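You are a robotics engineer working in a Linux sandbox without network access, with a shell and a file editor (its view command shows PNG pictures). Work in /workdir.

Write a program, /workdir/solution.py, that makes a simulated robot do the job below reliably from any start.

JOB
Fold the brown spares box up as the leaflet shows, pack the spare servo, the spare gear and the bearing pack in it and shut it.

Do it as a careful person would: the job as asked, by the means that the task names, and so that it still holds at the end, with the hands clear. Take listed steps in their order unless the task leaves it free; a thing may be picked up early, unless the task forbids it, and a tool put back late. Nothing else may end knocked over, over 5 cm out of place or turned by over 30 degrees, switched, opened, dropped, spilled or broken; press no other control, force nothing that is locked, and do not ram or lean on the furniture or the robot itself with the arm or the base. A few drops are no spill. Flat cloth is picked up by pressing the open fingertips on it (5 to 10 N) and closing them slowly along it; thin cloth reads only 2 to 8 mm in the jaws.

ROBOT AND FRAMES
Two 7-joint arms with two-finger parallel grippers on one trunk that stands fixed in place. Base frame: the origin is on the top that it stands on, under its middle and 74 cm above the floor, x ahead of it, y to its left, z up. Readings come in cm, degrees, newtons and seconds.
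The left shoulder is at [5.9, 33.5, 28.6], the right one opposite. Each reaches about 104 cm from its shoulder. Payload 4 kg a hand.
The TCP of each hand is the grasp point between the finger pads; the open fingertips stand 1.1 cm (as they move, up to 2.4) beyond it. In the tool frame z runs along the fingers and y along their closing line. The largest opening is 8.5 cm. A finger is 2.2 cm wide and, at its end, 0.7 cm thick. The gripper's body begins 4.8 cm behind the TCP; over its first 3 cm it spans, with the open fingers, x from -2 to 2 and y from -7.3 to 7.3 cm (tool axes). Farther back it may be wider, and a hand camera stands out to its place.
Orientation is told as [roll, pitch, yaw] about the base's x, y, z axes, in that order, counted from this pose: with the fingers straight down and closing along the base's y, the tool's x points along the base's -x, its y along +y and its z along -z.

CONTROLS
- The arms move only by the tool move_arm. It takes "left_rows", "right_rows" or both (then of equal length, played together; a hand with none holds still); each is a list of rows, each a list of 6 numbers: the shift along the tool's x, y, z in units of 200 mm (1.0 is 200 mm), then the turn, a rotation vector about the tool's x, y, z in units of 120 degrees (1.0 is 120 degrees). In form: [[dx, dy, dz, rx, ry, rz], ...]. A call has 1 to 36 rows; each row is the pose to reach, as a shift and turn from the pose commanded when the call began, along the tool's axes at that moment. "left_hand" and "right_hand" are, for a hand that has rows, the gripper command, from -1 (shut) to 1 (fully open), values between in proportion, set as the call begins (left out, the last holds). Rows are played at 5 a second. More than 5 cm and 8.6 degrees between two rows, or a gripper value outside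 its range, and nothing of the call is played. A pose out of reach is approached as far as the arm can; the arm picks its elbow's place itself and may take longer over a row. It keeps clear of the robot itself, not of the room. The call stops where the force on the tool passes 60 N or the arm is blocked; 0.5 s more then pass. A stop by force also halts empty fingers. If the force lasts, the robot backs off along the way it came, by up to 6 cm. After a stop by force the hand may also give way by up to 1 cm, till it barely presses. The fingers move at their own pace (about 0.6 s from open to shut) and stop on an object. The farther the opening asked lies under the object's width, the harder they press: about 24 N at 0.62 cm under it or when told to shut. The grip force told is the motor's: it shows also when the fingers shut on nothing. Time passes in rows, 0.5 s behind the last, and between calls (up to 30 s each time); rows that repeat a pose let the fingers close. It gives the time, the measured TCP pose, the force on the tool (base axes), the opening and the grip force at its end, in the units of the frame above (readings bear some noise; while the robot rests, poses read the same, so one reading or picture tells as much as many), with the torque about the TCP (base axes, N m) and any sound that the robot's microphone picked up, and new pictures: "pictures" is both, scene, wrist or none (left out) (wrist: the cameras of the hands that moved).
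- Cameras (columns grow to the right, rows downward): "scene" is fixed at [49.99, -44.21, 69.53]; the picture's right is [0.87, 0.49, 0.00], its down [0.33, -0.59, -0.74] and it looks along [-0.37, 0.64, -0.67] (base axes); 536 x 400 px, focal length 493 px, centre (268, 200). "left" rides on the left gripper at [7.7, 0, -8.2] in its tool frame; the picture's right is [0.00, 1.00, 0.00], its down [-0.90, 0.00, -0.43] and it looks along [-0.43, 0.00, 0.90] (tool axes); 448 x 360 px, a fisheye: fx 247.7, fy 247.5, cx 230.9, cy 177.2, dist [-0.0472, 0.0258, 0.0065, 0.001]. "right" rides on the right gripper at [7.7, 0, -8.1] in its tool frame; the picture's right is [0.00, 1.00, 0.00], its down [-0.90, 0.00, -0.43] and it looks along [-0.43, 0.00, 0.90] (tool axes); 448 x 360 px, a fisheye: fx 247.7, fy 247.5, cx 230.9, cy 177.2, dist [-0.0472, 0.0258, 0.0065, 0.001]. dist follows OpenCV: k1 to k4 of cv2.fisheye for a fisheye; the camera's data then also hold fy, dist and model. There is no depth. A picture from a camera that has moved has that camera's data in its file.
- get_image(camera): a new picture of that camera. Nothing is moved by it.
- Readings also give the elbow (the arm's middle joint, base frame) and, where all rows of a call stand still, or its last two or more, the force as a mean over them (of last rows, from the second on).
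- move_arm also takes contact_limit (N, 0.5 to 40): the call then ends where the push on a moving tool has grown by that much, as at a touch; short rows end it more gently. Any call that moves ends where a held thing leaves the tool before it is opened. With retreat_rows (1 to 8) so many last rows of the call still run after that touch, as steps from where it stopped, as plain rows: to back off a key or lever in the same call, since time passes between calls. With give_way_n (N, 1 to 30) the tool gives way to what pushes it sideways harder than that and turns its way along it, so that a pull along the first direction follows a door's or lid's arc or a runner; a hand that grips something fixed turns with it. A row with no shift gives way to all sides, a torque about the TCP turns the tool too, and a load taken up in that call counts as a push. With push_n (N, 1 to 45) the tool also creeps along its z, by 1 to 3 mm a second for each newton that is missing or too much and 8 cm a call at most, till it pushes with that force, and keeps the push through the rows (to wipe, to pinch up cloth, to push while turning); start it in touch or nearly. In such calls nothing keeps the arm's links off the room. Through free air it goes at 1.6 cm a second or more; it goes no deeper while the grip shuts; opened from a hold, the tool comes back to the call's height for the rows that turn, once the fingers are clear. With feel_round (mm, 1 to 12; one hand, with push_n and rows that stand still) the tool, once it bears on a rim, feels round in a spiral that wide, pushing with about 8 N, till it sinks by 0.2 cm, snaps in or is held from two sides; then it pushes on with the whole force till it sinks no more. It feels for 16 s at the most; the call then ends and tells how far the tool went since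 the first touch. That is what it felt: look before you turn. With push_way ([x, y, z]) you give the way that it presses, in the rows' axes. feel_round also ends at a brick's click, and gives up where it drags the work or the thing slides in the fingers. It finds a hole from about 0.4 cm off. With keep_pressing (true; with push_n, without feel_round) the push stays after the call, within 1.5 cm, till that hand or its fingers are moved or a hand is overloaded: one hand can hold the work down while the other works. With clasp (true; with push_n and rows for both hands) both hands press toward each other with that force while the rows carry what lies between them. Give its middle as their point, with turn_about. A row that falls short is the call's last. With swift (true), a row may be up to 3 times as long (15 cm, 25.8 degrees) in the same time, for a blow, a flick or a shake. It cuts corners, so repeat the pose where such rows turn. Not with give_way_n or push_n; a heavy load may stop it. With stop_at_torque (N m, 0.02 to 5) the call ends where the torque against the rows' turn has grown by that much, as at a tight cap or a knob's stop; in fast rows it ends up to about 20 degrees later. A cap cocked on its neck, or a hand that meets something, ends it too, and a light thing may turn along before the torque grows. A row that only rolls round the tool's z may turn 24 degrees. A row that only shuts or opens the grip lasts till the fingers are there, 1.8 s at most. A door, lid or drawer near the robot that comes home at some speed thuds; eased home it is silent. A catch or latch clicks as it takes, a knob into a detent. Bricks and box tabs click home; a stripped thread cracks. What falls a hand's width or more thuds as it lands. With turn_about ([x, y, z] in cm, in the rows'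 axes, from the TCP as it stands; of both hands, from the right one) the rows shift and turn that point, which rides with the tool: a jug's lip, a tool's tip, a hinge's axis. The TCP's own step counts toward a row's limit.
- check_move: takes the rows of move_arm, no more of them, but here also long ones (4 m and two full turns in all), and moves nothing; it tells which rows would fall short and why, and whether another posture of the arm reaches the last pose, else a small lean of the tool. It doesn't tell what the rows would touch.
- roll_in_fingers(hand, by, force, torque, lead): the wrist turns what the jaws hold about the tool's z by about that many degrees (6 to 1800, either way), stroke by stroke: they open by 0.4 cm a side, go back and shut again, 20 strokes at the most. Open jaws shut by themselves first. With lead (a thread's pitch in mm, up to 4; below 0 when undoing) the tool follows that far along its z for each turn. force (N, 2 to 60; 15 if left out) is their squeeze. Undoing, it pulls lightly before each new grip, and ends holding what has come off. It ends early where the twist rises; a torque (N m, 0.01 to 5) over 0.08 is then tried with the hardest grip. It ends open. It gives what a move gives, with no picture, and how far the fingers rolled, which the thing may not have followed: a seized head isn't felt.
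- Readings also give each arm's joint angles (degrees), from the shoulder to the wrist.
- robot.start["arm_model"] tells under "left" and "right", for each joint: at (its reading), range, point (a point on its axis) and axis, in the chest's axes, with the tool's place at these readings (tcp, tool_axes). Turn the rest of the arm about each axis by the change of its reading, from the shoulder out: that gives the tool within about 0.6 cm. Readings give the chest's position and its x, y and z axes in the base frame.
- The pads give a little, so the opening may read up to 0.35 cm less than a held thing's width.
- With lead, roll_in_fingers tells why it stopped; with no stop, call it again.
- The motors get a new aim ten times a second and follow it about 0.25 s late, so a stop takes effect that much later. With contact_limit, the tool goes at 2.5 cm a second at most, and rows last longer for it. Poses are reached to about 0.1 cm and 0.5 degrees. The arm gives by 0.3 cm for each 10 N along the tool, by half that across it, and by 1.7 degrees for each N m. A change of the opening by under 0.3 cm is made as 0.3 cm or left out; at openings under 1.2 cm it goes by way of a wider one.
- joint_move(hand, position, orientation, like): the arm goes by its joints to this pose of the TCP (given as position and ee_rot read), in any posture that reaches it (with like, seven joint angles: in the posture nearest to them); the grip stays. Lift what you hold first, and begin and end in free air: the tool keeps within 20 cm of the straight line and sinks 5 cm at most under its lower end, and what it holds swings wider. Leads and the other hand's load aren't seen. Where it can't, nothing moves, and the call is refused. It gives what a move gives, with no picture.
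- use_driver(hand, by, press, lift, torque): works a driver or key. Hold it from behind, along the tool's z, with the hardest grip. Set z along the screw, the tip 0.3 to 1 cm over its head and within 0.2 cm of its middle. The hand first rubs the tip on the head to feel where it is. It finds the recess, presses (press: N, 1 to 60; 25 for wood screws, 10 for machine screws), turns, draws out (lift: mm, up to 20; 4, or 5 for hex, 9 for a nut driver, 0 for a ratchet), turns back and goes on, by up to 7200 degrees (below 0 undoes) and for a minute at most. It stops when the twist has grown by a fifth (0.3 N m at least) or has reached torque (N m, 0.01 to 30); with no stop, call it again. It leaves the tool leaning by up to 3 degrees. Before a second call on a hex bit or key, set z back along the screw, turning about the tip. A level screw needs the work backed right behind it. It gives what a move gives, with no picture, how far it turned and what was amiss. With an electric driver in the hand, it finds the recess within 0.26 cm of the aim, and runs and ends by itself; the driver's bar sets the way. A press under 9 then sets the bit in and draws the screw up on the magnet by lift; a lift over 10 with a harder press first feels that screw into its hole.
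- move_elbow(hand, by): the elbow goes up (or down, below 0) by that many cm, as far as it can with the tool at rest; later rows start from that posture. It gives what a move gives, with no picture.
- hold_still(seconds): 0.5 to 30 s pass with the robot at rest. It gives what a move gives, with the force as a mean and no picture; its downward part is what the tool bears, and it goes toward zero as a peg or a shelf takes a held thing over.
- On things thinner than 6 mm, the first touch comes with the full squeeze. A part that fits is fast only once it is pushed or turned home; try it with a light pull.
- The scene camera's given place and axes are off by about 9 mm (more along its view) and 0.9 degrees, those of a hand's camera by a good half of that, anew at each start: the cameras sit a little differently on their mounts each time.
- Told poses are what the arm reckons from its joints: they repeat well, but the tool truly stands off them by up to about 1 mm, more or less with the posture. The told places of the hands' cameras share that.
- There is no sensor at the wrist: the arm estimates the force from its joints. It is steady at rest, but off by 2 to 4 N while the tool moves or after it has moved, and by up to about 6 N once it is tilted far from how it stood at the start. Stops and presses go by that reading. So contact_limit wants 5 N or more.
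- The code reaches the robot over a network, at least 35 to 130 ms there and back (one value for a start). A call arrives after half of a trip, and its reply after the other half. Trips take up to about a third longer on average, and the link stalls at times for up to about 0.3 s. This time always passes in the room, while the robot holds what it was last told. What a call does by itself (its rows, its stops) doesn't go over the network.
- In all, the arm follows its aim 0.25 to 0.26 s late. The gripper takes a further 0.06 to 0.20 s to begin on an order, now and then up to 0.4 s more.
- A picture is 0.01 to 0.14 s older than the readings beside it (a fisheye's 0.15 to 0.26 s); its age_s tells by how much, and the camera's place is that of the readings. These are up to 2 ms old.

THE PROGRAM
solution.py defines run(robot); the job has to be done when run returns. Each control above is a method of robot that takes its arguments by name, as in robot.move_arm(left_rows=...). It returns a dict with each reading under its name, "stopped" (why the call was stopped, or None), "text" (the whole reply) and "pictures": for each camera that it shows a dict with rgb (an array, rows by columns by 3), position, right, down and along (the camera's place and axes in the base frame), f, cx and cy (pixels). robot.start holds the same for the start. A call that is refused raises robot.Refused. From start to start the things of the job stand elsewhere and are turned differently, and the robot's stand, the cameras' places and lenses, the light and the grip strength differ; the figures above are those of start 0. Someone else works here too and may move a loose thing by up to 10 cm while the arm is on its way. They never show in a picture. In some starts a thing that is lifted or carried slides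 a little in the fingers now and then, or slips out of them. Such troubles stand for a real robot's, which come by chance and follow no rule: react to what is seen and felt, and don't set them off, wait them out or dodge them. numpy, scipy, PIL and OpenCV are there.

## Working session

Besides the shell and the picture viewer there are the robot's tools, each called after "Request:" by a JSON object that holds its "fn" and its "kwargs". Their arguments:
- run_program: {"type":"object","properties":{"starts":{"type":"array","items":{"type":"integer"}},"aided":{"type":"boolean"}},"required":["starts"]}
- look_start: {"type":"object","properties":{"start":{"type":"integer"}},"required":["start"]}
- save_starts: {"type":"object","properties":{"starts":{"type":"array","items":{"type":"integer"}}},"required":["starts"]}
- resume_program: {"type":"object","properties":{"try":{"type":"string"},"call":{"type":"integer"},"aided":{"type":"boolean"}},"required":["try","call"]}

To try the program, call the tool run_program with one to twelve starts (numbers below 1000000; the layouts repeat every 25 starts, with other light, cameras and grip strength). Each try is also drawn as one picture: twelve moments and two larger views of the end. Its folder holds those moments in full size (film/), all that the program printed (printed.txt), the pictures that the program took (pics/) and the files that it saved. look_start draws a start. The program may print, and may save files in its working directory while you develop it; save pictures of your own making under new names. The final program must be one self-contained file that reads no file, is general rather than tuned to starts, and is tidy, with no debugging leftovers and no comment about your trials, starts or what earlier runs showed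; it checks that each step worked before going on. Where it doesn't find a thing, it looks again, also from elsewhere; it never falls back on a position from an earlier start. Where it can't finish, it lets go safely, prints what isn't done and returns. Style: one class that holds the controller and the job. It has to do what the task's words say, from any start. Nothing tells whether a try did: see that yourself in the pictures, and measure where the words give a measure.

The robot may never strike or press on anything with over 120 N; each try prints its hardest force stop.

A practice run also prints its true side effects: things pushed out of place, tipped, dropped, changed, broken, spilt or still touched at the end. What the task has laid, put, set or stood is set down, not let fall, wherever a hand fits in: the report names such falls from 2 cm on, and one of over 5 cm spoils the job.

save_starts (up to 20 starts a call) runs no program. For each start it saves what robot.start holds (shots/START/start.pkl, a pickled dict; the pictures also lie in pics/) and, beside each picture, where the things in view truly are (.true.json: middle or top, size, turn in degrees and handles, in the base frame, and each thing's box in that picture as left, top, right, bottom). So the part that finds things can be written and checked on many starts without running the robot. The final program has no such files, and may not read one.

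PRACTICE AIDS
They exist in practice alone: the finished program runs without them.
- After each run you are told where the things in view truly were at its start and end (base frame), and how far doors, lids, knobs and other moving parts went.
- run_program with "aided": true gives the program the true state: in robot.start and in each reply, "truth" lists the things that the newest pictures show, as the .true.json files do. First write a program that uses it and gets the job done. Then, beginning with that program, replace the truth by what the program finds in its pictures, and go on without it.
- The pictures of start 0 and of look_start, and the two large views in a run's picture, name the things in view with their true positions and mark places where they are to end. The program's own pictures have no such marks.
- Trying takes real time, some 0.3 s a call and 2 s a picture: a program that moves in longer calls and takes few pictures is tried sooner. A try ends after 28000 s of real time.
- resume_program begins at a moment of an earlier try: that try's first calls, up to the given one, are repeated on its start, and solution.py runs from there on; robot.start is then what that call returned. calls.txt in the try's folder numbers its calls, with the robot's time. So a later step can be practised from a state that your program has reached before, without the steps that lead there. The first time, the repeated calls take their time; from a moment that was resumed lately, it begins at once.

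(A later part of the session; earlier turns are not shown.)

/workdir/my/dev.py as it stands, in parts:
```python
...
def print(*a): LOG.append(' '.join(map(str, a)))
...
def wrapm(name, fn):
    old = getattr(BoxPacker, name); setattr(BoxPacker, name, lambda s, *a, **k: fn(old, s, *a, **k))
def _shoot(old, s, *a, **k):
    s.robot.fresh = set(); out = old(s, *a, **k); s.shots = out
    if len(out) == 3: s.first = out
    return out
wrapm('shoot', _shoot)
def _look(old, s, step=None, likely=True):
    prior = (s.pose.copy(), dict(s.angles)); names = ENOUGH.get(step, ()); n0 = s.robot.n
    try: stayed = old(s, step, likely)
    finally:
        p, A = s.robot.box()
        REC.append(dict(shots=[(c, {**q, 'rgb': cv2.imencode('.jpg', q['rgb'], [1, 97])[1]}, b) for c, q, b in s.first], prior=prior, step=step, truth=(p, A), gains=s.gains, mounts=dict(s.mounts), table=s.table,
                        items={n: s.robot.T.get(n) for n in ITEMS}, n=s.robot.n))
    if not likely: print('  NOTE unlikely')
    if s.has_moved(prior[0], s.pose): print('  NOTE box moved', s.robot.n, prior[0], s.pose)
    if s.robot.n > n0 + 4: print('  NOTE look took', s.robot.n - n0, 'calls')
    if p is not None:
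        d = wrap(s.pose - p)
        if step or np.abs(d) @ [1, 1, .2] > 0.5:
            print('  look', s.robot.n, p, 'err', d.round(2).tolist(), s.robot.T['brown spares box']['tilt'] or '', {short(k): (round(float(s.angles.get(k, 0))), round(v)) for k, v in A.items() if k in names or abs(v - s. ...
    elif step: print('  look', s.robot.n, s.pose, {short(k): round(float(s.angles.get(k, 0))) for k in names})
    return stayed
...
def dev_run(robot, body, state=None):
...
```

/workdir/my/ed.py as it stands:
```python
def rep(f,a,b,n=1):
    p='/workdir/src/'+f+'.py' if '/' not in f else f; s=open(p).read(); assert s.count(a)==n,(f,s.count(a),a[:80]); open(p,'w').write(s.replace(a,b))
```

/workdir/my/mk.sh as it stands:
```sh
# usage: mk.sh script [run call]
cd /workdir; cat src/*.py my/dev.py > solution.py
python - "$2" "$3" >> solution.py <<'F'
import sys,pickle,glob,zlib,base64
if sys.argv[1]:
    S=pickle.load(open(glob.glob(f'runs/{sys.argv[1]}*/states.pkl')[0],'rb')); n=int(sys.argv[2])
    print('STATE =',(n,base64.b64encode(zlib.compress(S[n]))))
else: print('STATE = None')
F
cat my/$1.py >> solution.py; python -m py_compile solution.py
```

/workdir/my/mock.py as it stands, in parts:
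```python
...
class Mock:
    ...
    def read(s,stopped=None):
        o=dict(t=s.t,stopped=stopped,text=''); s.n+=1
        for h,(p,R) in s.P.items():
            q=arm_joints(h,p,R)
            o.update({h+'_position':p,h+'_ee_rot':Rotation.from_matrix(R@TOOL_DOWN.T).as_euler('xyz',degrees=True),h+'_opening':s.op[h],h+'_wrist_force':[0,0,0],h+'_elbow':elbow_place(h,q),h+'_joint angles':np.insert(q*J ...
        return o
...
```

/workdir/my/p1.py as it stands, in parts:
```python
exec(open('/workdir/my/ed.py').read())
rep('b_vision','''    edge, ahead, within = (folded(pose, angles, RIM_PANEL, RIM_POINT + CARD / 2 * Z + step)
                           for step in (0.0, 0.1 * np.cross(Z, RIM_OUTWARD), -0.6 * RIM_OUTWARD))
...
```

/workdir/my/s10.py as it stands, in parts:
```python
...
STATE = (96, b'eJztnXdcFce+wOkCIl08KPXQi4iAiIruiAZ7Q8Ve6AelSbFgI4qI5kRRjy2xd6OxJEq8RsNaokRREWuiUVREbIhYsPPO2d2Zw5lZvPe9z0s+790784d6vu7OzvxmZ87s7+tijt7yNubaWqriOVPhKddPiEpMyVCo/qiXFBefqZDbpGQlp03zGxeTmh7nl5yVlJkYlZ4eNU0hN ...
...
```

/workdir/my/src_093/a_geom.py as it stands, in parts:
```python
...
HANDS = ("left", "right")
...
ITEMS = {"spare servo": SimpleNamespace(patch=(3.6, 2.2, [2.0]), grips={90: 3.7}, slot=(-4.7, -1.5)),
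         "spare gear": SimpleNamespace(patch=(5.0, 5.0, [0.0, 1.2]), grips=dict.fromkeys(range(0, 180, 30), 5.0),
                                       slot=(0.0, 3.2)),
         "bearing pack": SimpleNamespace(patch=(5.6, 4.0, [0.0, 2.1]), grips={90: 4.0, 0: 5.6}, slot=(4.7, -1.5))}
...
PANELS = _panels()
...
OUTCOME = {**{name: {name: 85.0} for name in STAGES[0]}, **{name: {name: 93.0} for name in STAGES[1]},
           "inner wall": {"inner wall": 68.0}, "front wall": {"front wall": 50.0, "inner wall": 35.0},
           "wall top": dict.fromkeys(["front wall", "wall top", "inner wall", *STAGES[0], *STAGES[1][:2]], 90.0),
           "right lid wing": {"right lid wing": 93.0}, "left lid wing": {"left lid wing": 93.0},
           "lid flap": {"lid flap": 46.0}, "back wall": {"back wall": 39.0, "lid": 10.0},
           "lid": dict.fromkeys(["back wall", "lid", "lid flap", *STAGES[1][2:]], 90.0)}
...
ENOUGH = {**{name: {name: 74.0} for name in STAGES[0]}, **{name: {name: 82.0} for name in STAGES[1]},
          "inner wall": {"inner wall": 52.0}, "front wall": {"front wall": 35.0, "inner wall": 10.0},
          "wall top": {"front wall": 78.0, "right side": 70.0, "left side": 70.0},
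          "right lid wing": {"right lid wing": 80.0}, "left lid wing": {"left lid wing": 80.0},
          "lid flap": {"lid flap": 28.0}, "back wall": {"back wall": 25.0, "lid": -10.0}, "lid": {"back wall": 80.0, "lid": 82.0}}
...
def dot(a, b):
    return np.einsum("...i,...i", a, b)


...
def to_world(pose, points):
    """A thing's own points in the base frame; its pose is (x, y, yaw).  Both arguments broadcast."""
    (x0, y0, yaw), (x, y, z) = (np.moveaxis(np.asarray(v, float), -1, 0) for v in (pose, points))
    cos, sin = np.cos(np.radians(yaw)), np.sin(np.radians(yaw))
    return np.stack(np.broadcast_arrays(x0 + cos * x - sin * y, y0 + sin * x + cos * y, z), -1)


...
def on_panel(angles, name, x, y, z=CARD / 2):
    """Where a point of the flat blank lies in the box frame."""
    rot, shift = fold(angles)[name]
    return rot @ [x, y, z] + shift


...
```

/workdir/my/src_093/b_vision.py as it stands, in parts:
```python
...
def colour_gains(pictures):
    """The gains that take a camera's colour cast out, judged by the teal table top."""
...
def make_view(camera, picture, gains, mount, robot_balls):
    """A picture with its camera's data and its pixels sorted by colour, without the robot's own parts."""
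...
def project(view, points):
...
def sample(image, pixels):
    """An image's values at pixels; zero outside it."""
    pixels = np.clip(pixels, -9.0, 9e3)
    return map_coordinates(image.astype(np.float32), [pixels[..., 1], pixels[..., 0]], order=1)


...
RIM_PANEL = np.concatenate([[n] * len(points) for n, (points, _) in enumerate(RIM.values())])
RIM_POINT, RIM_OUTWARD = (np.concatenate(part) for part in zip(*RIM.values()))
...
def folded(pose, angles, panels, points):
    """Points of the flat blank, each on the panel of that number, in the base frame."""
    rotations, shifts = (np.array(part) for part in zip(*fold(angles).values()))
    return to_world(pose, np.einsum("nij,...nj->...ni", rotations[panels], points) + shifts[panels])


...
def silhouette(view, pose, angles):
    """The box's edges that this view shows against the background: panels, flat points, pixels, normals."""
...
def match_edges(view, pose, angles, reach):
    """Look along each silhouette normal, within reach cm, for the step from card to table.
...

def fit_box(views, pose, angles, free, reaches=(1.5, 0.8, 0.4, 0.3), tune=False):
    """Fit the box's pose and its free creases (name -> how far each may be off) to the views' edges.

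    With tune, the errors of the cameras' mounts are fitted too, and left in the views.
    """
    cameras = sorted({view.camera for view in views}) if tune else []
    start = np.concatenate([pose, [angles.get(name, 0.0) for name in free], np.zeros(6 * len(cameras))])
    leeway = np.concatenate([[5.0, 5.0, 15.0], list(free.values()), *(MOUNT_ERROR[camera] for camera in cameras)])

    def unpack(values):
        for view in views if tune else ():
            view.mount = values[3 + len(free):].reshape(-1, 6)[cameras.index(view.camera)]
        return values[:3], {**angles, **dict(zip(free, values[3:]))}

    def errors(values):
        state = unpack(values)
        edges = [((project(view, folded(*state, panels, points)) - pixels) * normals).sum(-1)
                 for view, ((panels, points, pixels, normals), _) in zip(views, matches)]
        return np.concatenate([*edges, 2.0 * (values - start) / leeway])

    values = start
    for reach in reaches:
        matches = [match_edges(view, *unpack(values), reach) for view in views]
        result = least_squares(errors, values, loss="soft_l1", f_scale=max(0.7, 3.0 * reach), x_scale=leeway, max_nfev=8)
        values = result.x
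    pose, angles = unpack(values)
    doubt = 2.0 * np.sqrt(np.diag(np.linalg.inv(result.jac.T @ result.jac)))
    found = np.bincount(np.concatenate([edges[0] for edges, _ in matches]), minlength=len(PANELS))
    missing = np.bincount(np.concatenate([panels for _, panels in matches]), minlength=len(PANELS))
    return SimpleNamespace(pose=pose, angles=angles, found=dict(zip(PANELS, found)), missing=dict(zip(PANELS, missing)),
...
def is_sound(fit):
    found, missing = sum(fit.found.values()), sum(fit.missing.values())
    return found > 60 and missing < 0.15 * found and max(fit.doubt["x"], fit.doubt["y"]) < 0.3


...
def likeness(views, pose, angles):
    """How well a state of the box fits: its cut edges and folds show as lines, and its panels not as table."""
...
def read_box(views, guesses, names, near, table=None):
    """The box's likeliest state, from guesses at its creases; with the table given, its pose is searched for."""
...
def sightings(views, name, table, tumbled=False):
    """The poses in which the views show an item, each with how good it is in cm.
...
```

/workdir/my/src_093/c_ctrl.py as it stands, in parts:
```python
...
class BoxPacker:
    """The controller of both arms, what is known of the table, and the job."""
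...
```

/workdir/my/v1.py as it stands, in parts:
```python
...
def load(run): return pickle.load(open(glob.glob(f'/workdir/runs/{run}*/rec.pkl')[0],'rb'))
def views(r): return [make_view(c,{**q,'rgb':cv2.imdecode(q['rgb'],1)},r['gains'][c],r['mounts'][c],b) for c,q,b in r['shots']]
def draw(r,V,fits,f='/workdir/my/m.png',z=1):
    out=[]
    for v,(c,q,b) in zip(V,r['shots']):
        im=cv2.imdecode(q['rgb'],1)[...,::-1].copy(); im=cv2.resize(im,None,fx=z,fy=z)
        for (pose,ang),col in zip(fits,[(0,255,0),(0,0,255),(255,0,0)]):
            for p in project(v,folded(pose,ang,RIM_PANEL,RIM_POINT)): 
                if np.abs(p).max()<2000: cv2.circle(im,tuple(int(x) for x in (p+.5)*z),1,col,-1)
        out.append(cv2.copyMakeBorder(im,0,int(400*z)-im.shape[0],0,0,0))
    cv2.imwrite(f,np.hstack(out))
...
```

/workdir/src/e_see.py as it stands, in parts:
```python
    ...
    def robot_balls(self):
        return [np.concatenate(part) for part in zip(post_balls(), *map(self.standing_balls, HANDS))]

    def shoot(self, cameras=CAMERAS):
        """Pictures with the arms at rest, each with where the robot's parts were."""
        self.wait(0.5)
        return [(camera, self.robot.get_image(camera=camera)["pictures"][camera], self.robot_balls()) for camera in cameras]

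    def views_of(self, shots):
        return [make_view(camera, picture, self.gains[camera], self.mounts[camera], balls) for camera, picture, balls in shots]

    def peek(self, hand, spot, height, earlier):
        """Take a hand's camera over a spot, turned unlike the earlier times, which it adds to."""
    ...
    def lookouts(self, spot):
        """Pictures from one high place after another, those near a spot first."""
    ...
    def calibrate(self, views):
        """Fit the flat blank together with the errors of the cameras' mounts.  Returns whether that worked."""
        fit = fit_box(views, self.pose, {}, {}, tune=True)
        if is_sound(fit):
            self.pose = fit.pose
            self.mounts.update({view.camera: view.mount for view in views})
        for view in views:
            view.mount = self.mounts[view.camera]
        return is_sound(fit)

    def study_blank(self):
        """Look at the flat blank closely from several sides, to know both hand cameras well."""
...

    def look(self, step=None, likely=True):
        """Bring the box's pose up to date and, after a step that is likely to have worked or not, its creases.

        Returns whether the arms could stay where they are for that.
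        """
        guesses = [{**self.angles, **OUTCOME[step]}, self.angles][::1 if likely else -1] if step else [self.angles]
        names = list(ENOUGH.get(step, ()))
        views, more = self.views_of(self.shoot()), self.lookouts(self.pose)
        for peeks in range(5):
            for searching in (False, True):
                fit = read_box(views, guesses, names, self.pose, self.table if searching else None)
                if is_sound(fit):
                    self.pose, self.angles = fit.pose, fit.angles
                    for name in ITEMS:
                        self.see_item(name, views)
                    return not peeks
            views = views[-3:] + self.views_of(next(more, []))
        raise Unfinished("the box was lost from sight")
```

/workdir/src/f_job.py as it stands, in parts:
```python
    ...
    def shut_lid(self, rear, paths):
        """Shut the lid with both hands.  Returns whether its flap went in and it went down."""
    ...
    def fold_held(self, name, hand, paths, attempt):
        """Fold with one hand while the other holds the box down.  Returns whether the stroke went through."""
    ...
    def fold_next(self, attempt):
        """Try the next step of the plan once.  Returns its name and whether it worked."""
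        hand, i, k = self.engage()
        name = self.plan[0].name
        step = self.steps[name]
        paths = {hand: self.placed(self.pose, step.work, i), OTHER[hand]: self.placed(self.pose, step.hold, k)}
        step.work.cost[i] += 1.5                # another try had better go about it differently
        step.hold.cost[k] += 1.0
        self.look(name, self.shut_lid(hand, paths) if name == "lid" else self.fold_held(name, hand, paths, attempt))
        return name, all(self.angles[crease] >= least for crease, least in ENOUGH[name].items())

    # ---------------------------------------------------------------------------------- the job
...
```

```bash
cd /workdir && python - <<'E'
exec(open('/workdir/my/ed.py').read())
rep('b_vision','''def fit_box(views, pose, angles, free, reaches=(1.5, 0.8, 0.4, 0.3), tune=False):''','''def aim_mount(view, pose):
    """A first guess at a far camera's mount: the turn that brings the flat blank's outline onto its picture."""
    view.mount = np.zeros(6)
    _, _, pixels, normals = silhouette(view, pose, {})
    turns = np.stack(np.meshgrid(*[np.arange(-3.0, 3.05, 0.1)] * 2), -1).reshape(-1, 2)
    pixels = pixels + (np.radians(turns[:, ::-1]) * [1, -1] * view.focal)[:, None]
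    table = view.colours["table"]
    score = sum((sample(table, pixels + step * normals) - sample(table, pixels - step * normals)).sum(-1)
                for step in (1.5, 3.0))
    view.mount[3:5] = turns[np.argmax(score - 2.0 * dot(turns, turns))]


def fit_box(views, pose, angles, free, reaches=(1.5, 0.8, 0.4, 0.3), tune=False):''')
rep('b_vision','''    cameras = sorted({view.camera for view in views}) if tune else []
    start = np.concatenate([pose, [angles.get(name, 0.0) for name in free], np.zeros(6 * len(cameras))])
''','''    mounts = {view.camera: view.mount for view in views} if tune else {}
    cameras = list(mounts)
    start = np.concatenate([pose, [angles.get(name, 0.0) for name in free], np.zeros(6 * len(cameras))])
''')
rep('b_vision','''    values = start
    for reach''','''    values = np.concatenate([start[:3 + len(free)], *mounts.values()])
    for reach''')
rep('e_see','''        fit = fit_box(views, self.pose, {}, {}, tune=True)
''','''        for view in views:
            if view.camera == "scene":
                aim_mount(view, self.pose)
        fit = fit_box(views, self.pose, {}, {}, tune=True)
''')
E
cat > my/w2.py <<'E'
exec(open('/workdir/my/v1.py').read().split("if __name__")[0])
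import json,os
class Fake:
    def __init__(s,n): s.start=pickle.load(open(f'/workdir/shots/{n}/start.pkl','rb'))
def true_things(n):
    T={}
    for f in glob.glob(f'/workdir/shots/{n}/pics/*.true.json'):
        for t in json.load(open(f))['things']: T[t['name']]=t
    return T
b=BoxPacker(Fake(0))
big=np.array([[-200,-200],[200,-200],[200,200],[-200,200.]])
for n in [int(a) for a in sys.argv[1:]] or range(100,160):
    if not os.path.exists(f'shots/{n}/start.pkl'): continue
    b.reading=Fake(n).start; T=true_things(n); P=b.reading['pictures']
    if 'brown spares box' not in T: print(n,'no box'); continue
    t=T['brown spares box']; p=np.array([*t['centre'][:2],t['yaw']])
    g=colour_gains([P['scene']]); v=make_view('scene',P['scene'],g,np.zeros(6),b.robot_balls())
    aim_mount(v,p+[0.3,0.3,0.5]); m0=v.mount.copy()
    f=fit_box([v],p,{},{},tune=True)
    (e,_,_,_),m=match_edges(v,f.pose,{},0.3)
    it=[]
    for name in ITEMS:
        S=list(sightings([v],name,big)); 
        if name in T and S: it.append(round(min(float(np.linalg.norm(q[:2]-T[name]['centre'][:2])) for q,d in S),1))
        else: it.append('-' if name in T else '?')
    print(n,'d',int(np.linalg.norm(v.position-[*p[:2],0])),'g',g.round(2).tolist(),'aim',m0[3:5],'found',len(e),'miss',len(m),'dp',(f.pose-p),it)
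E
python my/w2.py | cut -c1-150
```

```text
100 d 131 g [0.99, 1.0, 0.99] aim [0.2 0.2] found 101 miss 0 dp [ 0.6  0.2 -0.2] [0.5, 0.6, '-']
101 d 100 g [1.02, 1.0, 1.0] aim [-0.8 -0.3] found 146 miss 0 dp [0.2 2.  0.2] [2.2, '-', '-']
102 d 106 g [0.95, 1.0, 1.02] aim [-0.3 -0.3] found 130 miss 0 dp [ 0.3 -0.3  0.7] ['-', 0.5, 0.7]
103 d 106 g [0.99, 1.0, 1.05] aim [ 0.2 -0.4] found 81 miss 0 dp [-0.7  0.3 -0.6] ['-', '-', '-']
104 d 90 g [0.96, 1.0, 1.02] aim [-0.9 -0.6] found 98 miss 0 dp [-0.7  1.7  0.1] ['-', 2.0, '-']
105 d 109 g [0.97, 1.0, 1.09] aim [-0.8 -1. ] found 158 miss 0 dp [2.1 0.7 0.3] ['-', '-', 2.5]
106 d 95 g [1.03, 1.0, 0.97] aim [0. 1.] found 111 miss 0 dp [-0.5 -0.5 -1.2] [0.9, 0.6, '-']
107 d 149 g [1.03, 1.0, 1.0] aim [ 0.4 -0.4] found 123 miss 0 dp [-0.5  0.1 -0.8] [0.7, '-', '-']
108 d 116 g [0.99, 1.0, 1.02] aim [ 0.1 -1.3] found 138 miss 0 dp [ 1.5 -0.9  1.5] [1.9, 2.1, 1.1]
109 d 226 g [0.96, 1.0, 1.02] aim [ 0.7 -0.2] found 127 miss 0 dp [ 0.1 -0.7  0.2] ['-', '-', '-']
110 d 186 g [1.04, 1.0, 0.99] aim [ 0.1 -0.9] found 138 miss 0 dp [0.3 0.9 0.3] [0.8, '-', 1.3]
111 d 104 g [0.99, 1.0, 1.0] aim [-0.3 -0.9] found 148 miss 0 dp [-0.4 -0.4  0.2] [0.7, '-', 0.4]
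112 d 184 g [1.0, 1.0, 0.95] aim [ 0.3 -1.5] found 159 miss 0 dp [ 1.6 -0.5  0.8] [2.5, '-', 1.2]
113 d 137 g [1.01, 1.0, 1.0] aim [-0.4 -0.6] found 104 miss 0 dp [-0.3 -1.5  0.4] [1.2, 1.3, '-']
114 d 128 g [1.03, 1.0, 1.0] aim [0.3 0.2] found 147 miss 0 dp [ 0.4  0.4 -0.5] [0.5, 0.5, '-']
115 d 142 g [1.03, 1.0, 0.96] aim [ 0.4 -0.6] found 143 miss 0 dp [ 0.2 -0.4  0.9] [0.9, 0.5, 0.5]
117 d 230 g [0.98, 1.0, 1.04] aim [0.  0.3] found 100 miss 0 dp [ 1.1 -0.5 -1.1] [1.3, 0.8, '-']
118 d 107 g [1.0, 1.0, 0.98] aim [ 0.6 -1. ] found 144 miss 0 dp [1.6 1.1 0.6] [1.8, '-', 2.3]
119 d 137 g [1.01, 1.0, 1.01] aim [-0.3 -0.1] found 129 miss 0 dp [-0.1 -0.2 -0.1] ['-', '-', '-']
120 d 223 g [1.05, 1.0, 0.96] aim [0.1 0.5] found 122 miss 0 dp [ 0.1 -1.9  0. ] ['?', '-', 1.7]
121 d 140 g [1.02, 1.0, 0.97] aim [ 0.9 -0.3] found 130 miss 0 dp [0.6 1.  0.4] [1.4, '-', 1.1]
122 d 108 g [1.02, 1.0, 0.96] aim [-0.5  1.4] found 126 miss 0 dp [0.1 1.5 0. ] ['-', 1.7, '-']
123 d 103 g [1.02, 1.0, 0.97] aim [-1.  1.] found 122 miss 0 dp [ 1.  -2.4 -0.1] [2.9, '-', '-']
124 d 108 g [1.01, 1.0, 0.99] aim [-0.3  0.3] found 158 miss 0 dp [-0.4  1.3  0.3] [2.1, 1.6, 1.6]
125 d 133 g [1.0, 1.0, 1.03] aim [ 0.3 -0.1] found 112 miss 0 dp [-0.2 -0.1 -1. ] [0.8, 0.6, 0.8]
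126 d 138 g [1.01, 1.0, 1.01] aim [0.1 0.7] found 145 miss 0 dp [-0.6 -0.1 -0.4] [0.3, 0.9, '-']
127 d 142 g [1.02, 1.0, 0.97] aim [-0.2 -0.9] found 123 miss 0 dp [-0.5  1.3  1.2] ['-', 1.4, 1.5]
128 d 93 g [1.02, 1.0, 1.0] aim [ 0.2 -1. ] found 141 miss 0 dp [-1.1  0.1  0.4] [0.9, 0.9, 1.5]
129 d 97 g [1.0, 1.0, 0.97] aim [-0.1 -0.7] found 135 miss 0 dp [-0.5 -0.3 -0.3] [0.4, '-', '-']
130 d 107 g [1.01, 1.0, 1.04] aim [-0.1 -1.4] found 158 miss 0 dp [1.8 1.1 0.3] ['-', '-', 2.6]
131 d 97 g [1.03, 1.0, 1.02] aim [-0.9  0.9] found 107 miss 0 dp [-0.7  0.4 -1.1] [0.1, 0.5, '-']
132 d 141 g [1.03, 1.0, 0.99] aim [0.  0.4] found 125 miss 0 dp [ 1.  -0.  -1.1] [0.6, 0.5, '-']
133 d 118 g [1.02, 1.0, 1.04] aim [-0.4 -0.2] found 194 miss 0 dp [0.3 0.4 0.8] ['-', 0.7, 0.3]
134 d 98 g [1.01, 1.0, 1.0] aim [-0.6  0.2] found 143 miss 0 dp [ 0.5 -0.8  0.1] [1.0, 0.8, '-']
135 d 108 g [1.03, 1.0, 0.96] aim [0.7 0.4] found 121 miss 0 dp [ 0.1  0.  -0.1] [0.4, '-', '-']
136 d 177 g [0.99, 1.0, 0.98] aim [-0.1 -0.2] found 137 miss 0 dp [ 0.6  0.2 -0.2] ['-', '-', '-']
137 d 111 g [1.02, 1.0, 0.97] aim [ 1.4 -0.4] found 147 miss 0 dp [-2.  -1.4 -0.3] [2.1, 2.4, 2.7]
138 d 101 g [0.96, 1.0, 1.05] aim [-1.5 -0.4] found 102 miss 0 dp [-0.3 -0.5 -0.3] [0.4, 0.7, '-']
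140 d 113 g [0.98, 1.0, 1.06] aim [0.1 0.7] found 148 miss 0 dp [-0.3  0.1 -0. ] [0.3, '-', 0.1]
141 d 95 g [0.99, 1.0, 1.0] aim [ 0.4 -0.3] found 145 miss 0 dp [ 1.  -0.1  0.2] [1.1, 1.0, '-']
142 d 134 g [1.0, 1.0, 1.04] aim [ 0.3 -0.5] found 121 miss 0 dp [-0.1 -1.  -0.6] [1.3, 1.0, '-']
143 d 105 g [0.99, 1.0, 1.06] aim [0.  0.2] found 123 miss 0 dp [0.3 0.3 0. ] [0.4, '-', '-']
144 d 107 g [0.99, 1.0, 0.99] aim [-1.  -0.3] found 128 miss 0 dp [-0.6  0.6  0.7] [1.1, 0.9, '-']
145 d 110 g [1.01, 1.0, 1.01] aim [-0.2 -0.5] found 127 miss 0 dp [ 1.3  0.8 -0.6] ['-', 1.5, '-']
146 d 181 g [1.01, 1.0, 1.02] aim [0.2 0.5] found 109 miss 0 dp [-0.9  0.2  0.5] [0.6, '?', 1.0]
147 d 222 g [1.05, 1.0, 0.97] aim [-0.9  0.2] found 179 miss 1 dp [-0.1  0.7 -0.5] [0.7, 0.9, '-']
148 d 103 g [0.96, 1.0, 1.04] aim [-0.1 -1.1] found 152 miss 0 dp [ 0.6 -0.1  0.5] ['-', '-', 0.6]
149 d 108 g [1.01, 1.0, 1.03] aim [ 0.1 -0.2] found 162 miss 0 dp [0.5 0.1 1.3] [1.8, 1.5, 0.9]
150 d 95 g [1.02, 1.0, 0.96] aim [ 0.6 -0.8] found 147 miss 0 dp [-1.1  0.1  0.4] [1.1, 1.0, 1.3]
151 d 104 g [1.0, 1.0, 0.99] aim [0.6 0.5] found 123 miss 0 dp [ 0.2 -0.3  0.7] [0.2, 0.5, '-']
152 d 142 g [0.98, 1.0, 0.99] aim [-0.2 -0.4] found 127 miss 0 dp [ 1.  -0.5  0.2] ['-', 1.3, 0.9]
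153 d 110 g [0.99, 1.0, 1.03] aim [-0.2 -0.9] found 152 miss 0 dp [1.6 0.6 0.9] ['-', 2.1, 1.0]
154 d 148 g [0.96, 1.0, 1.03] aim [-0.1  0.5] found 87 miss 0 dp [-0.2  2.1  0.5] [2.5, '?', 2.1]
155 d 106 g [1.05, 1.0, 0.9] aim [-0.3 -0.2] found 137 miss 0 dp [ 0.3  0.4 -0.5] ['-', '-', 0.7]
156 d 99 g [1.06, 1.0, 0.98] aim [-0.4  0.8] found 106 miss 0 dp [-1.4  0.2 -0.2] [1.1, 1.4, '-']
157 d 106 g [1.02, 1.0, 0.98] aim [-0.3 -0.6] found 138 miss 0 dp [-0.3 -0.5 -1. ] [0.5, 0.6, 0.8]
158 d 151 g [1.05, 1.0, 1.04] aim [-0.1 -0.6] found 159 miss 0 dp [ 0.6 -0.1  1.4] [1.1, 1.0, 0.4]
159 d 173 g [1.04, 1.0, 0.97] aim [-0.6 -0.8] found 126 miss 0 dp [-0.8 -1.9  0.1] [1.9, 2.0, 2.3]
```

```bash
cd /workdir && du -sh runs; df -h . | tail -1; ls runs/*/rec.pkl | awk -F/ '{print $2}' | tail -60 | tr '\n' ' '; cat > my/w3.py <<'E'
# crease reading over recorded looks
exec(open('/workdir/my/v1.py').read().split("if __name__")[0])
import os
if os.environ.get('PATCH'): exec(open(os.environ['PATCH']).read())
runs=sorted(d.split('/')[-2] for d in glob.glob('/workdir/runs/*/rec.pkl') if d.split('/')[-2][:3] in ('085','089','093','098') and '098_start46' not in d)
part=int(sys.argv[1]); out=[]
for run in runs[part::2]:
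    for r in load(run+'/../'+run):
        step=r.get('step'); p,A=r['truth']
        if not step or p is None: continue
        V=views(r); names=list(ENOUGH[step]); pose,prior=r['prior']
        guesses=[{**prior,**OUTCOME[step]},prior]
        f=read_box(V,guesses,names,pose)
        out.append((run,r['n'],step,{k:(round(f.angles[k]),round(A[k]) if k in A else None) for k in names},is_sound(f)))
pickle.dump(out,open(f'/workdir/my/w3_{sys.argv[2]}_{part}.pkl','wb'))
E
cat > my/w3s.py <<'E'
import pickle,sys,numpy as np
exec(open('/workdir/src/a_geom.py').read())
O=[x for p in (0,1) for x in pickle.load(open(f'/workdir/my/w3_{sys.argv[1]}_{p}.pkl','rb'))]
E=[]
for run,n,step,d,ok in O:
    if any(t is None for a,t in d.values()): continue
    e=max(abs(a-t) for a,t in d.values()); E.append(e)
    w=all(d[k][0]>=m for k,m in ENOUGH[step].items()); tw=all(d[k][1]>=m for k,m in ENOUGH[step].items())
    if w!=tw or e>12: print(run,n,step,d,ok,'WRONG' if w!=tw else '')
print(len(O),len(E),np.mean(np.minimum(E,20)),np.percentile(E,[50,90,99]))
E
time (python my/w3.py 0 a & python my/w3.py 1 a; wait); python my/w3s.py a | cut -c1-170
```

```text
3.0G	runs
/dev/vda        252G  4.6G   77G   6% /
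069_start14 070_start14 071_start14 072_start14 073_start0 074_start14 075_start14 076_start14 076_start2 076_start3 076_start5 077_start14 078_start14 079_start14 080_start14 081_start10 081_start16 081_start3 081_start5 081_start6 081_start7 082_start10 083_start6 084_start6 085_start11 085_start12 085_start13 085_start6 085_start8 085_start9 086_start8 087_start11 088_start8 089_start36 089_start40 089_start42 089_start43 089_start44 089_start45 090_start44 091_start44 092_start36 093_start11 093_start15 093_start17 093_start18 093_start19 093_start45 094_start45 095_start45 096_start45 097_start45 098_start25 098_start27 098_start33 098_start39 098_start46 098_start47 098_start48 098_start49 085_start11 496 wall top {'front wall': (91, 89), 'right side': (72, 89), 'left side': (92, 89)} True 
085_start13 584 left lid wing {'left lid wing': (115, 95)} True 
085_start13 614 back wall {'back wall': (30, 40), 'lid': (13, 0)} True 
085_start8 354 wall top {'front wall': (75, 42), 'right side': (85, 85), 'left side': (80, 82)} True 
085_start8 424 wall top {'front wall': (42, 96), 'right side': (20, 22), 'left side': (78, 22)} False 
089_start36 256 left front ear {'left front ear': (98, -39)} True WRONG
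089_start36 316 right front ear {'right front ear': (74, -22)} False 
089_start36 358 right front ear {'right front ear': (94, -21)} True WRONG
089_start36 677 wall top {'front wall': (16, 38), 'right side': (84, 83), 'left side': (76, 83)} False 
089_start42 319 left side {'left side': (120, 92)} False 
089_start42 377 right front ear {'right front ear': (0, -38)} False 
089_start42 595 left front ear {'left front ear': (114, -31)} False WRONG
089_start44 168 right side {'right side': (51, 94)} True WRONG
098_start49 505 left lid wing {'left lid wing': (36, 97)} True WRONG
098_start49 532 left lid wing {'left lid wing': (34, 97)} True WRONG
098_start49 558 left lid wing {'left lid wing': (36, 97)} True WRONG
098_start49 591 left lid wing {'left lid wing': (34, 97)} True WRONG
085_start12 536 left lid wing {'left lid wing': (108, 91)} True 
089_start40 257 right back ear {'right back ear': (94, -40)} True WRONG
089_start40 513 wall top {'front wall': (52, 24), 'right side': (91, 90), 'left side': (85, 83)} True 
089_start43 174 left side {'left side': (62, 93)} True WRONG
089_start43 208 left side {'left side': (58, 93)} True WRONG
089_start43 238 left side {'left side': (42, 93)} True WRONG
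089_start43 268 left side {'left side': (120, 93)} True 
093_start18 371 inner wall {'inner wall': (75, 60)} True 
093_start45 620 back wall {'back wall': (-8, 9), 'lid': (22, -2)} True 
093_start45 647 back wall {'back wall': (30, 39), 'lid': (13, 0)} True 
310 307 4.241042345276873 [  2.    10.   113.86]
real	9m9.972s
user	17m1.989s
sys	0m0.571s
```

```bash
cd /workdir && cat > my/w4.py <<'E'
exec(open('/workdir/my/v1.py').read().split("if __name__")[0])
import os
if os.environ.get('PATCH'): exec(open(os.environ['PATCH']).read())
rows=[]
for a in sys.argv[1:]:
    run,n=a.split(':')
    r=next(r for r in load(run+'/../'+run) if r['n']==int(n)); V=views(r); p,A=r['truth']; step=r['step']; names=list(ENOUGH[step]); pose,prior=r['prior']
    f=read_box(V,[{**prior,**OUTCOME[step]},prior],names,pose)
    name=names[0]; tr=np.arange(0,125,8.)
    print(a,name,'read',round(f.angles[name]),'true',A.get(name),'pose err',f.pose-p)
    for v in V: print('  ',v.camera,np.round([likeness([v],f.pose,{**f.angles,name:t}) for t in tr]-np.float64(likeness([v],f.pose,{**f.angles,name:88.}))).astype(int))
    out=[]
    for v,(c,q,b) in zip(V,r['shots']):
        im=cv2.imdecode(q['rgb'],1)[...,::-1].copy(); k=list(PANELS).index(name); s=RIM_PANEL==k
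        for (pose,ang),col in zip([(p,{**prior,**A}),(f.pose,f.angles)],[(0,255,0),(0,0,255)]):
            for x in project(v,folded(pose,ang,RIM_PANEL[s],RIM_POINT[s])):
                if np.abs(x).max()<2000: cv2.circle(im,tuple(int(y) for y in x+.5),1,col,-1)
        out.append(cv2.copyMakeBorder(im,0,400-im.shape[0],0,0,0))
    rows.append(np.hstack(out))
cv2.imwrite('my/m.png',np.vstack(rows))
E
python my/w4.py 089_start44:168 089_start43:174 098_start49:505
```

```text
089_start44:168 right side read 51 true 94.3 pose err [0.  0.  0.1]
   left [-21 -21 -20 -10  10  17   3   4   2   5   4   0  -2  -4  -5  -2]
   right [-22 -30 -28 -25  -5  -5  -4  -3  -6  -5  -1   0  -4  -5 -12 -12]
   scene [-25 -25 -23 -22  -8  -7  -5  -9  -6 -19  -8   0   2 -16 -14 -15]
089_start43:174 left side read 62 true 92.7 pose err [-0.2 -0.1 -1.1]
   left [-176 -162 -143 -122  -61  -29  -10    3    9    5    6    0   -6   -7   -8   -8]
   right [-14 -10  -9  -9   7  16  14  12  10   4   5   0  -4 -10 -20 -20]
   scene [ 9  8  7  7  6  6  5  6  6  3  5  0 -2  5 22 47]
098_start49:505 left lid wing read 36 true 96.7 pose err [ 0.1 -0.   0.3]
   left [  1  -7 -15 -16  21  24   9   9   5   1   2   0   1   5  10   5]
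   right [-17 -16 -12  -4  18  18   4   9  -5  -5  -3   0   0   0   1  -1]
   scene [ -9  -6  -3  10   7  -2  -3 -13 -14 -18 -18   0   9   0 -11 -14]
```

View /workdir/my/m.png

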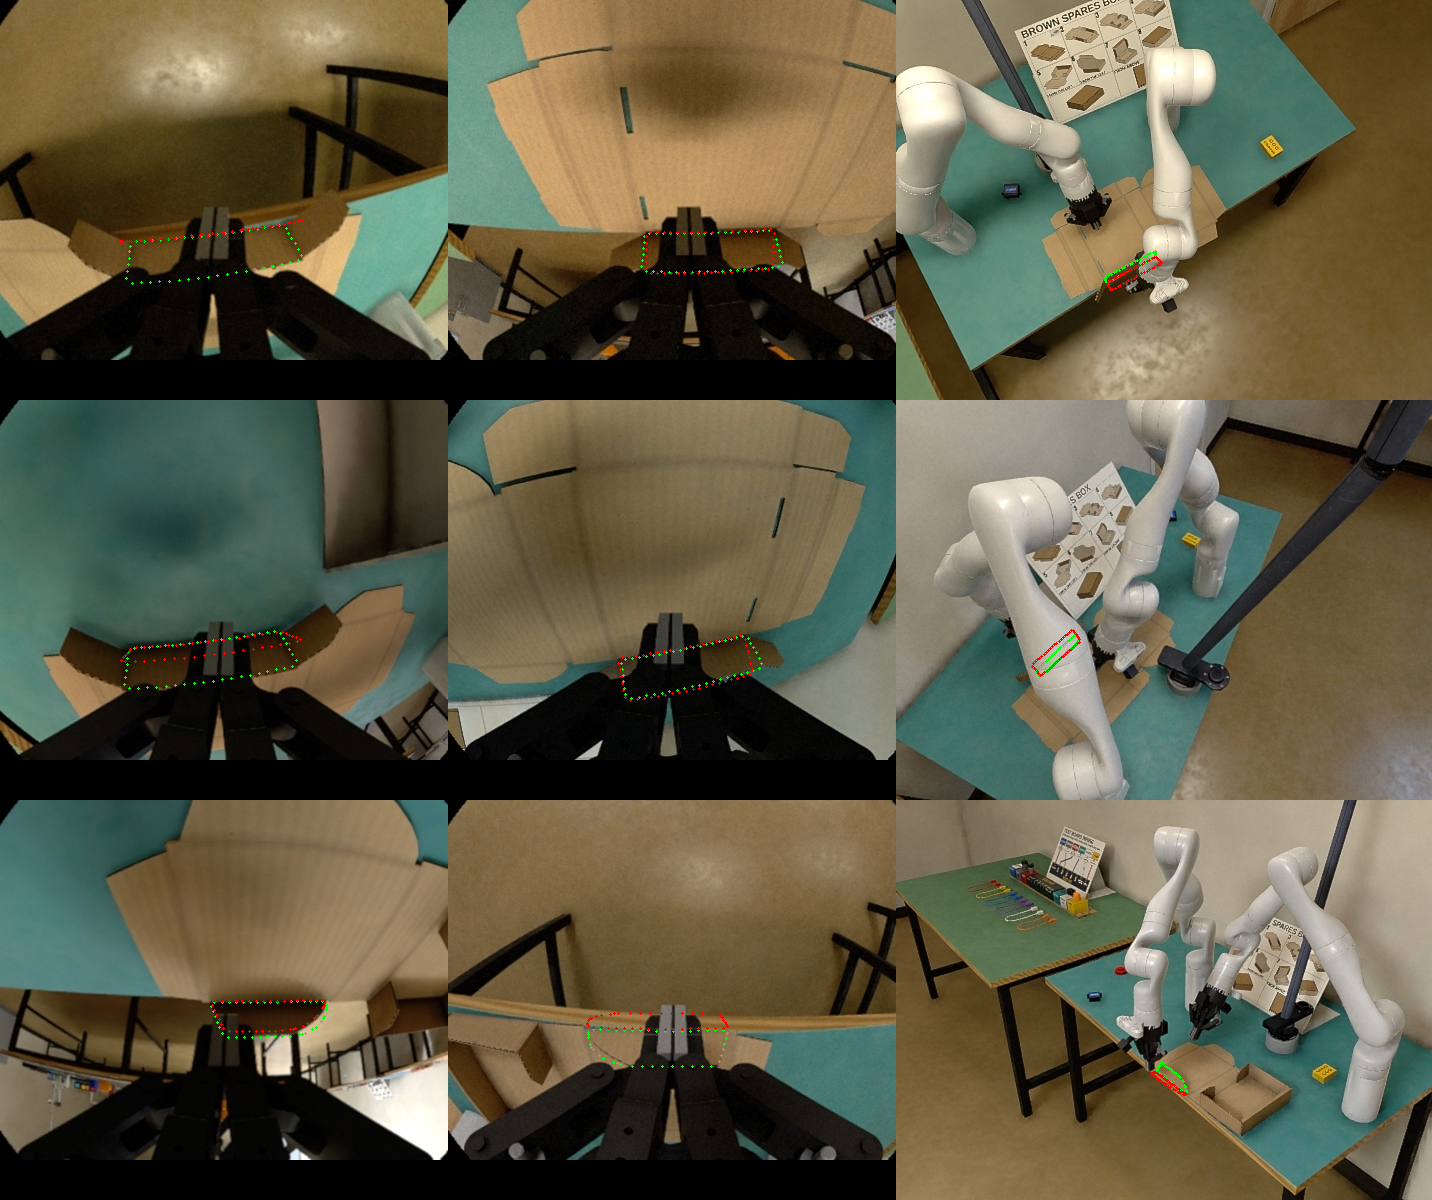

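```bash
cd /workdir && python - <<'E'
exec(open('/workdir/my/ed.py').read())
rep('e_see','''    def look(self, step=None, likely=True):
        """Bring the box's pose up to date and, after a step that is likely to have worked or not, its creases.

        Returns whether the arms could stay where they are for that.
        """
        guesses = [{**self.angles, **OUTCOME[step]}, self.angles][::1 if likely else -1] if step else [self.angles]
        names = list(ENOUGH.get(step, ()))
        views, more = self.views_of(self.shoot()), self.lookouts(self.pose)
''','''    def close_shots(self, name):
        """Pictures of a crease from above, one from either side of it."""
        _, crease, outward, _ = PANELS[name]
        shots = []
        for offset in (-6.0, 6.0):
            spot = to_world(self.pose, on_panel(self.angles, name, *crease) + offset * outward)
            hands = sorted(HANDS, key=lambda hand: np.linalg.norm(spot - self.position[hand]))
            tries = (self.peek(hand, spot, height, []) for height in (17.0, 28.0) for hand in hands)
            shots += next(filter(None, tries), [])
        return shots + self.shoot(["scene"])

    def look(self, step=None, likely=True, shots=None):
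        """Bring the box's pose up to date and, after a step that is likely to have worked or not, its creases.

        Returns whether the arms could stay where they are for that.
        """
        guesses = [{**self.angles, **OUTCOME[step]}, self.angles][::1 if likely else -1] if step else [self.angles]
        names = list(ENOUGH.get(step, ()))
        views, more = self.views_of(shots or self.shoot()), self.lookouts(self.pose)
''')
rep('f_job','''        self.look(name, self.shut_lid(hand, paths) if name == "lid" else self.fold_held(name, hand, paths, attempt))
        return name, all(self.angles[crease] >= least for crease, least in ENOUGH[name].items())
''','''        through = self.shut_lid(hand, paths) if name == "lid" else self.fold_held(name, hand, paths, attempt)
        return name, self.check_step(name, through)

    def check_step(self, name, through):
        """See whether a step has worked; look again closely unless its stroke went through and it seems so."""
        def enough():
            return all(self.angles[crease] >= least for crease, least in ENOUGH[name].items())

        before = self.angles
        self.look(name, through)
        if not (through and enough()):
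            likely, shots = through or enough(), self.close_shots(name)
            self.angles = before
            self.look(name, likely, shots)
        return enough()
''')
s=open('my/dev.py').read()
s=s.replace("def _look(old, s, step=None, likely=True):","def _look(old, s, step=None, likely=True, shots=None):").replace("    try: stayed = old(s, step, likely)\n","    if shots: s.first = shots; print('  NOTE close', [c for c, _, _ in shots])\n    try: stayed = old(s, step, likely, shots)\n").replace("n=s.robot.n))","n=s.robot.n, close=bool(shots)))")
s=s.replace("    s.robot.fresh = set(); out = old(s, *a, **k); s.shots = out","    if not getattr(s, 'closing', 0): s.robot.fresh = set()\n    out = old(s, *a, **k); s.shots = out")
s+='''def _close(old, s, name):
    s.closing = 1; r = old(s, name); s.closing = 0; return r
wrapm('close_shots', _close)
'''
open('my/dev.py','w').write(s)
E
cat > my/jc.py <<'E'
def _chk(old, s, name, through):
    before = s.angles; r = old(s, name, through)
    if through and r:
        shots = s.close_shots(name); s.angles = before; s.look(name, True, shots)
    return r
wrapm('check_step', _chk)
def run(robot): dev_run(robot, BoxPacker.do_job, STATE)
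E
sh my/mk.sh jc
```

```text
(no output)
```

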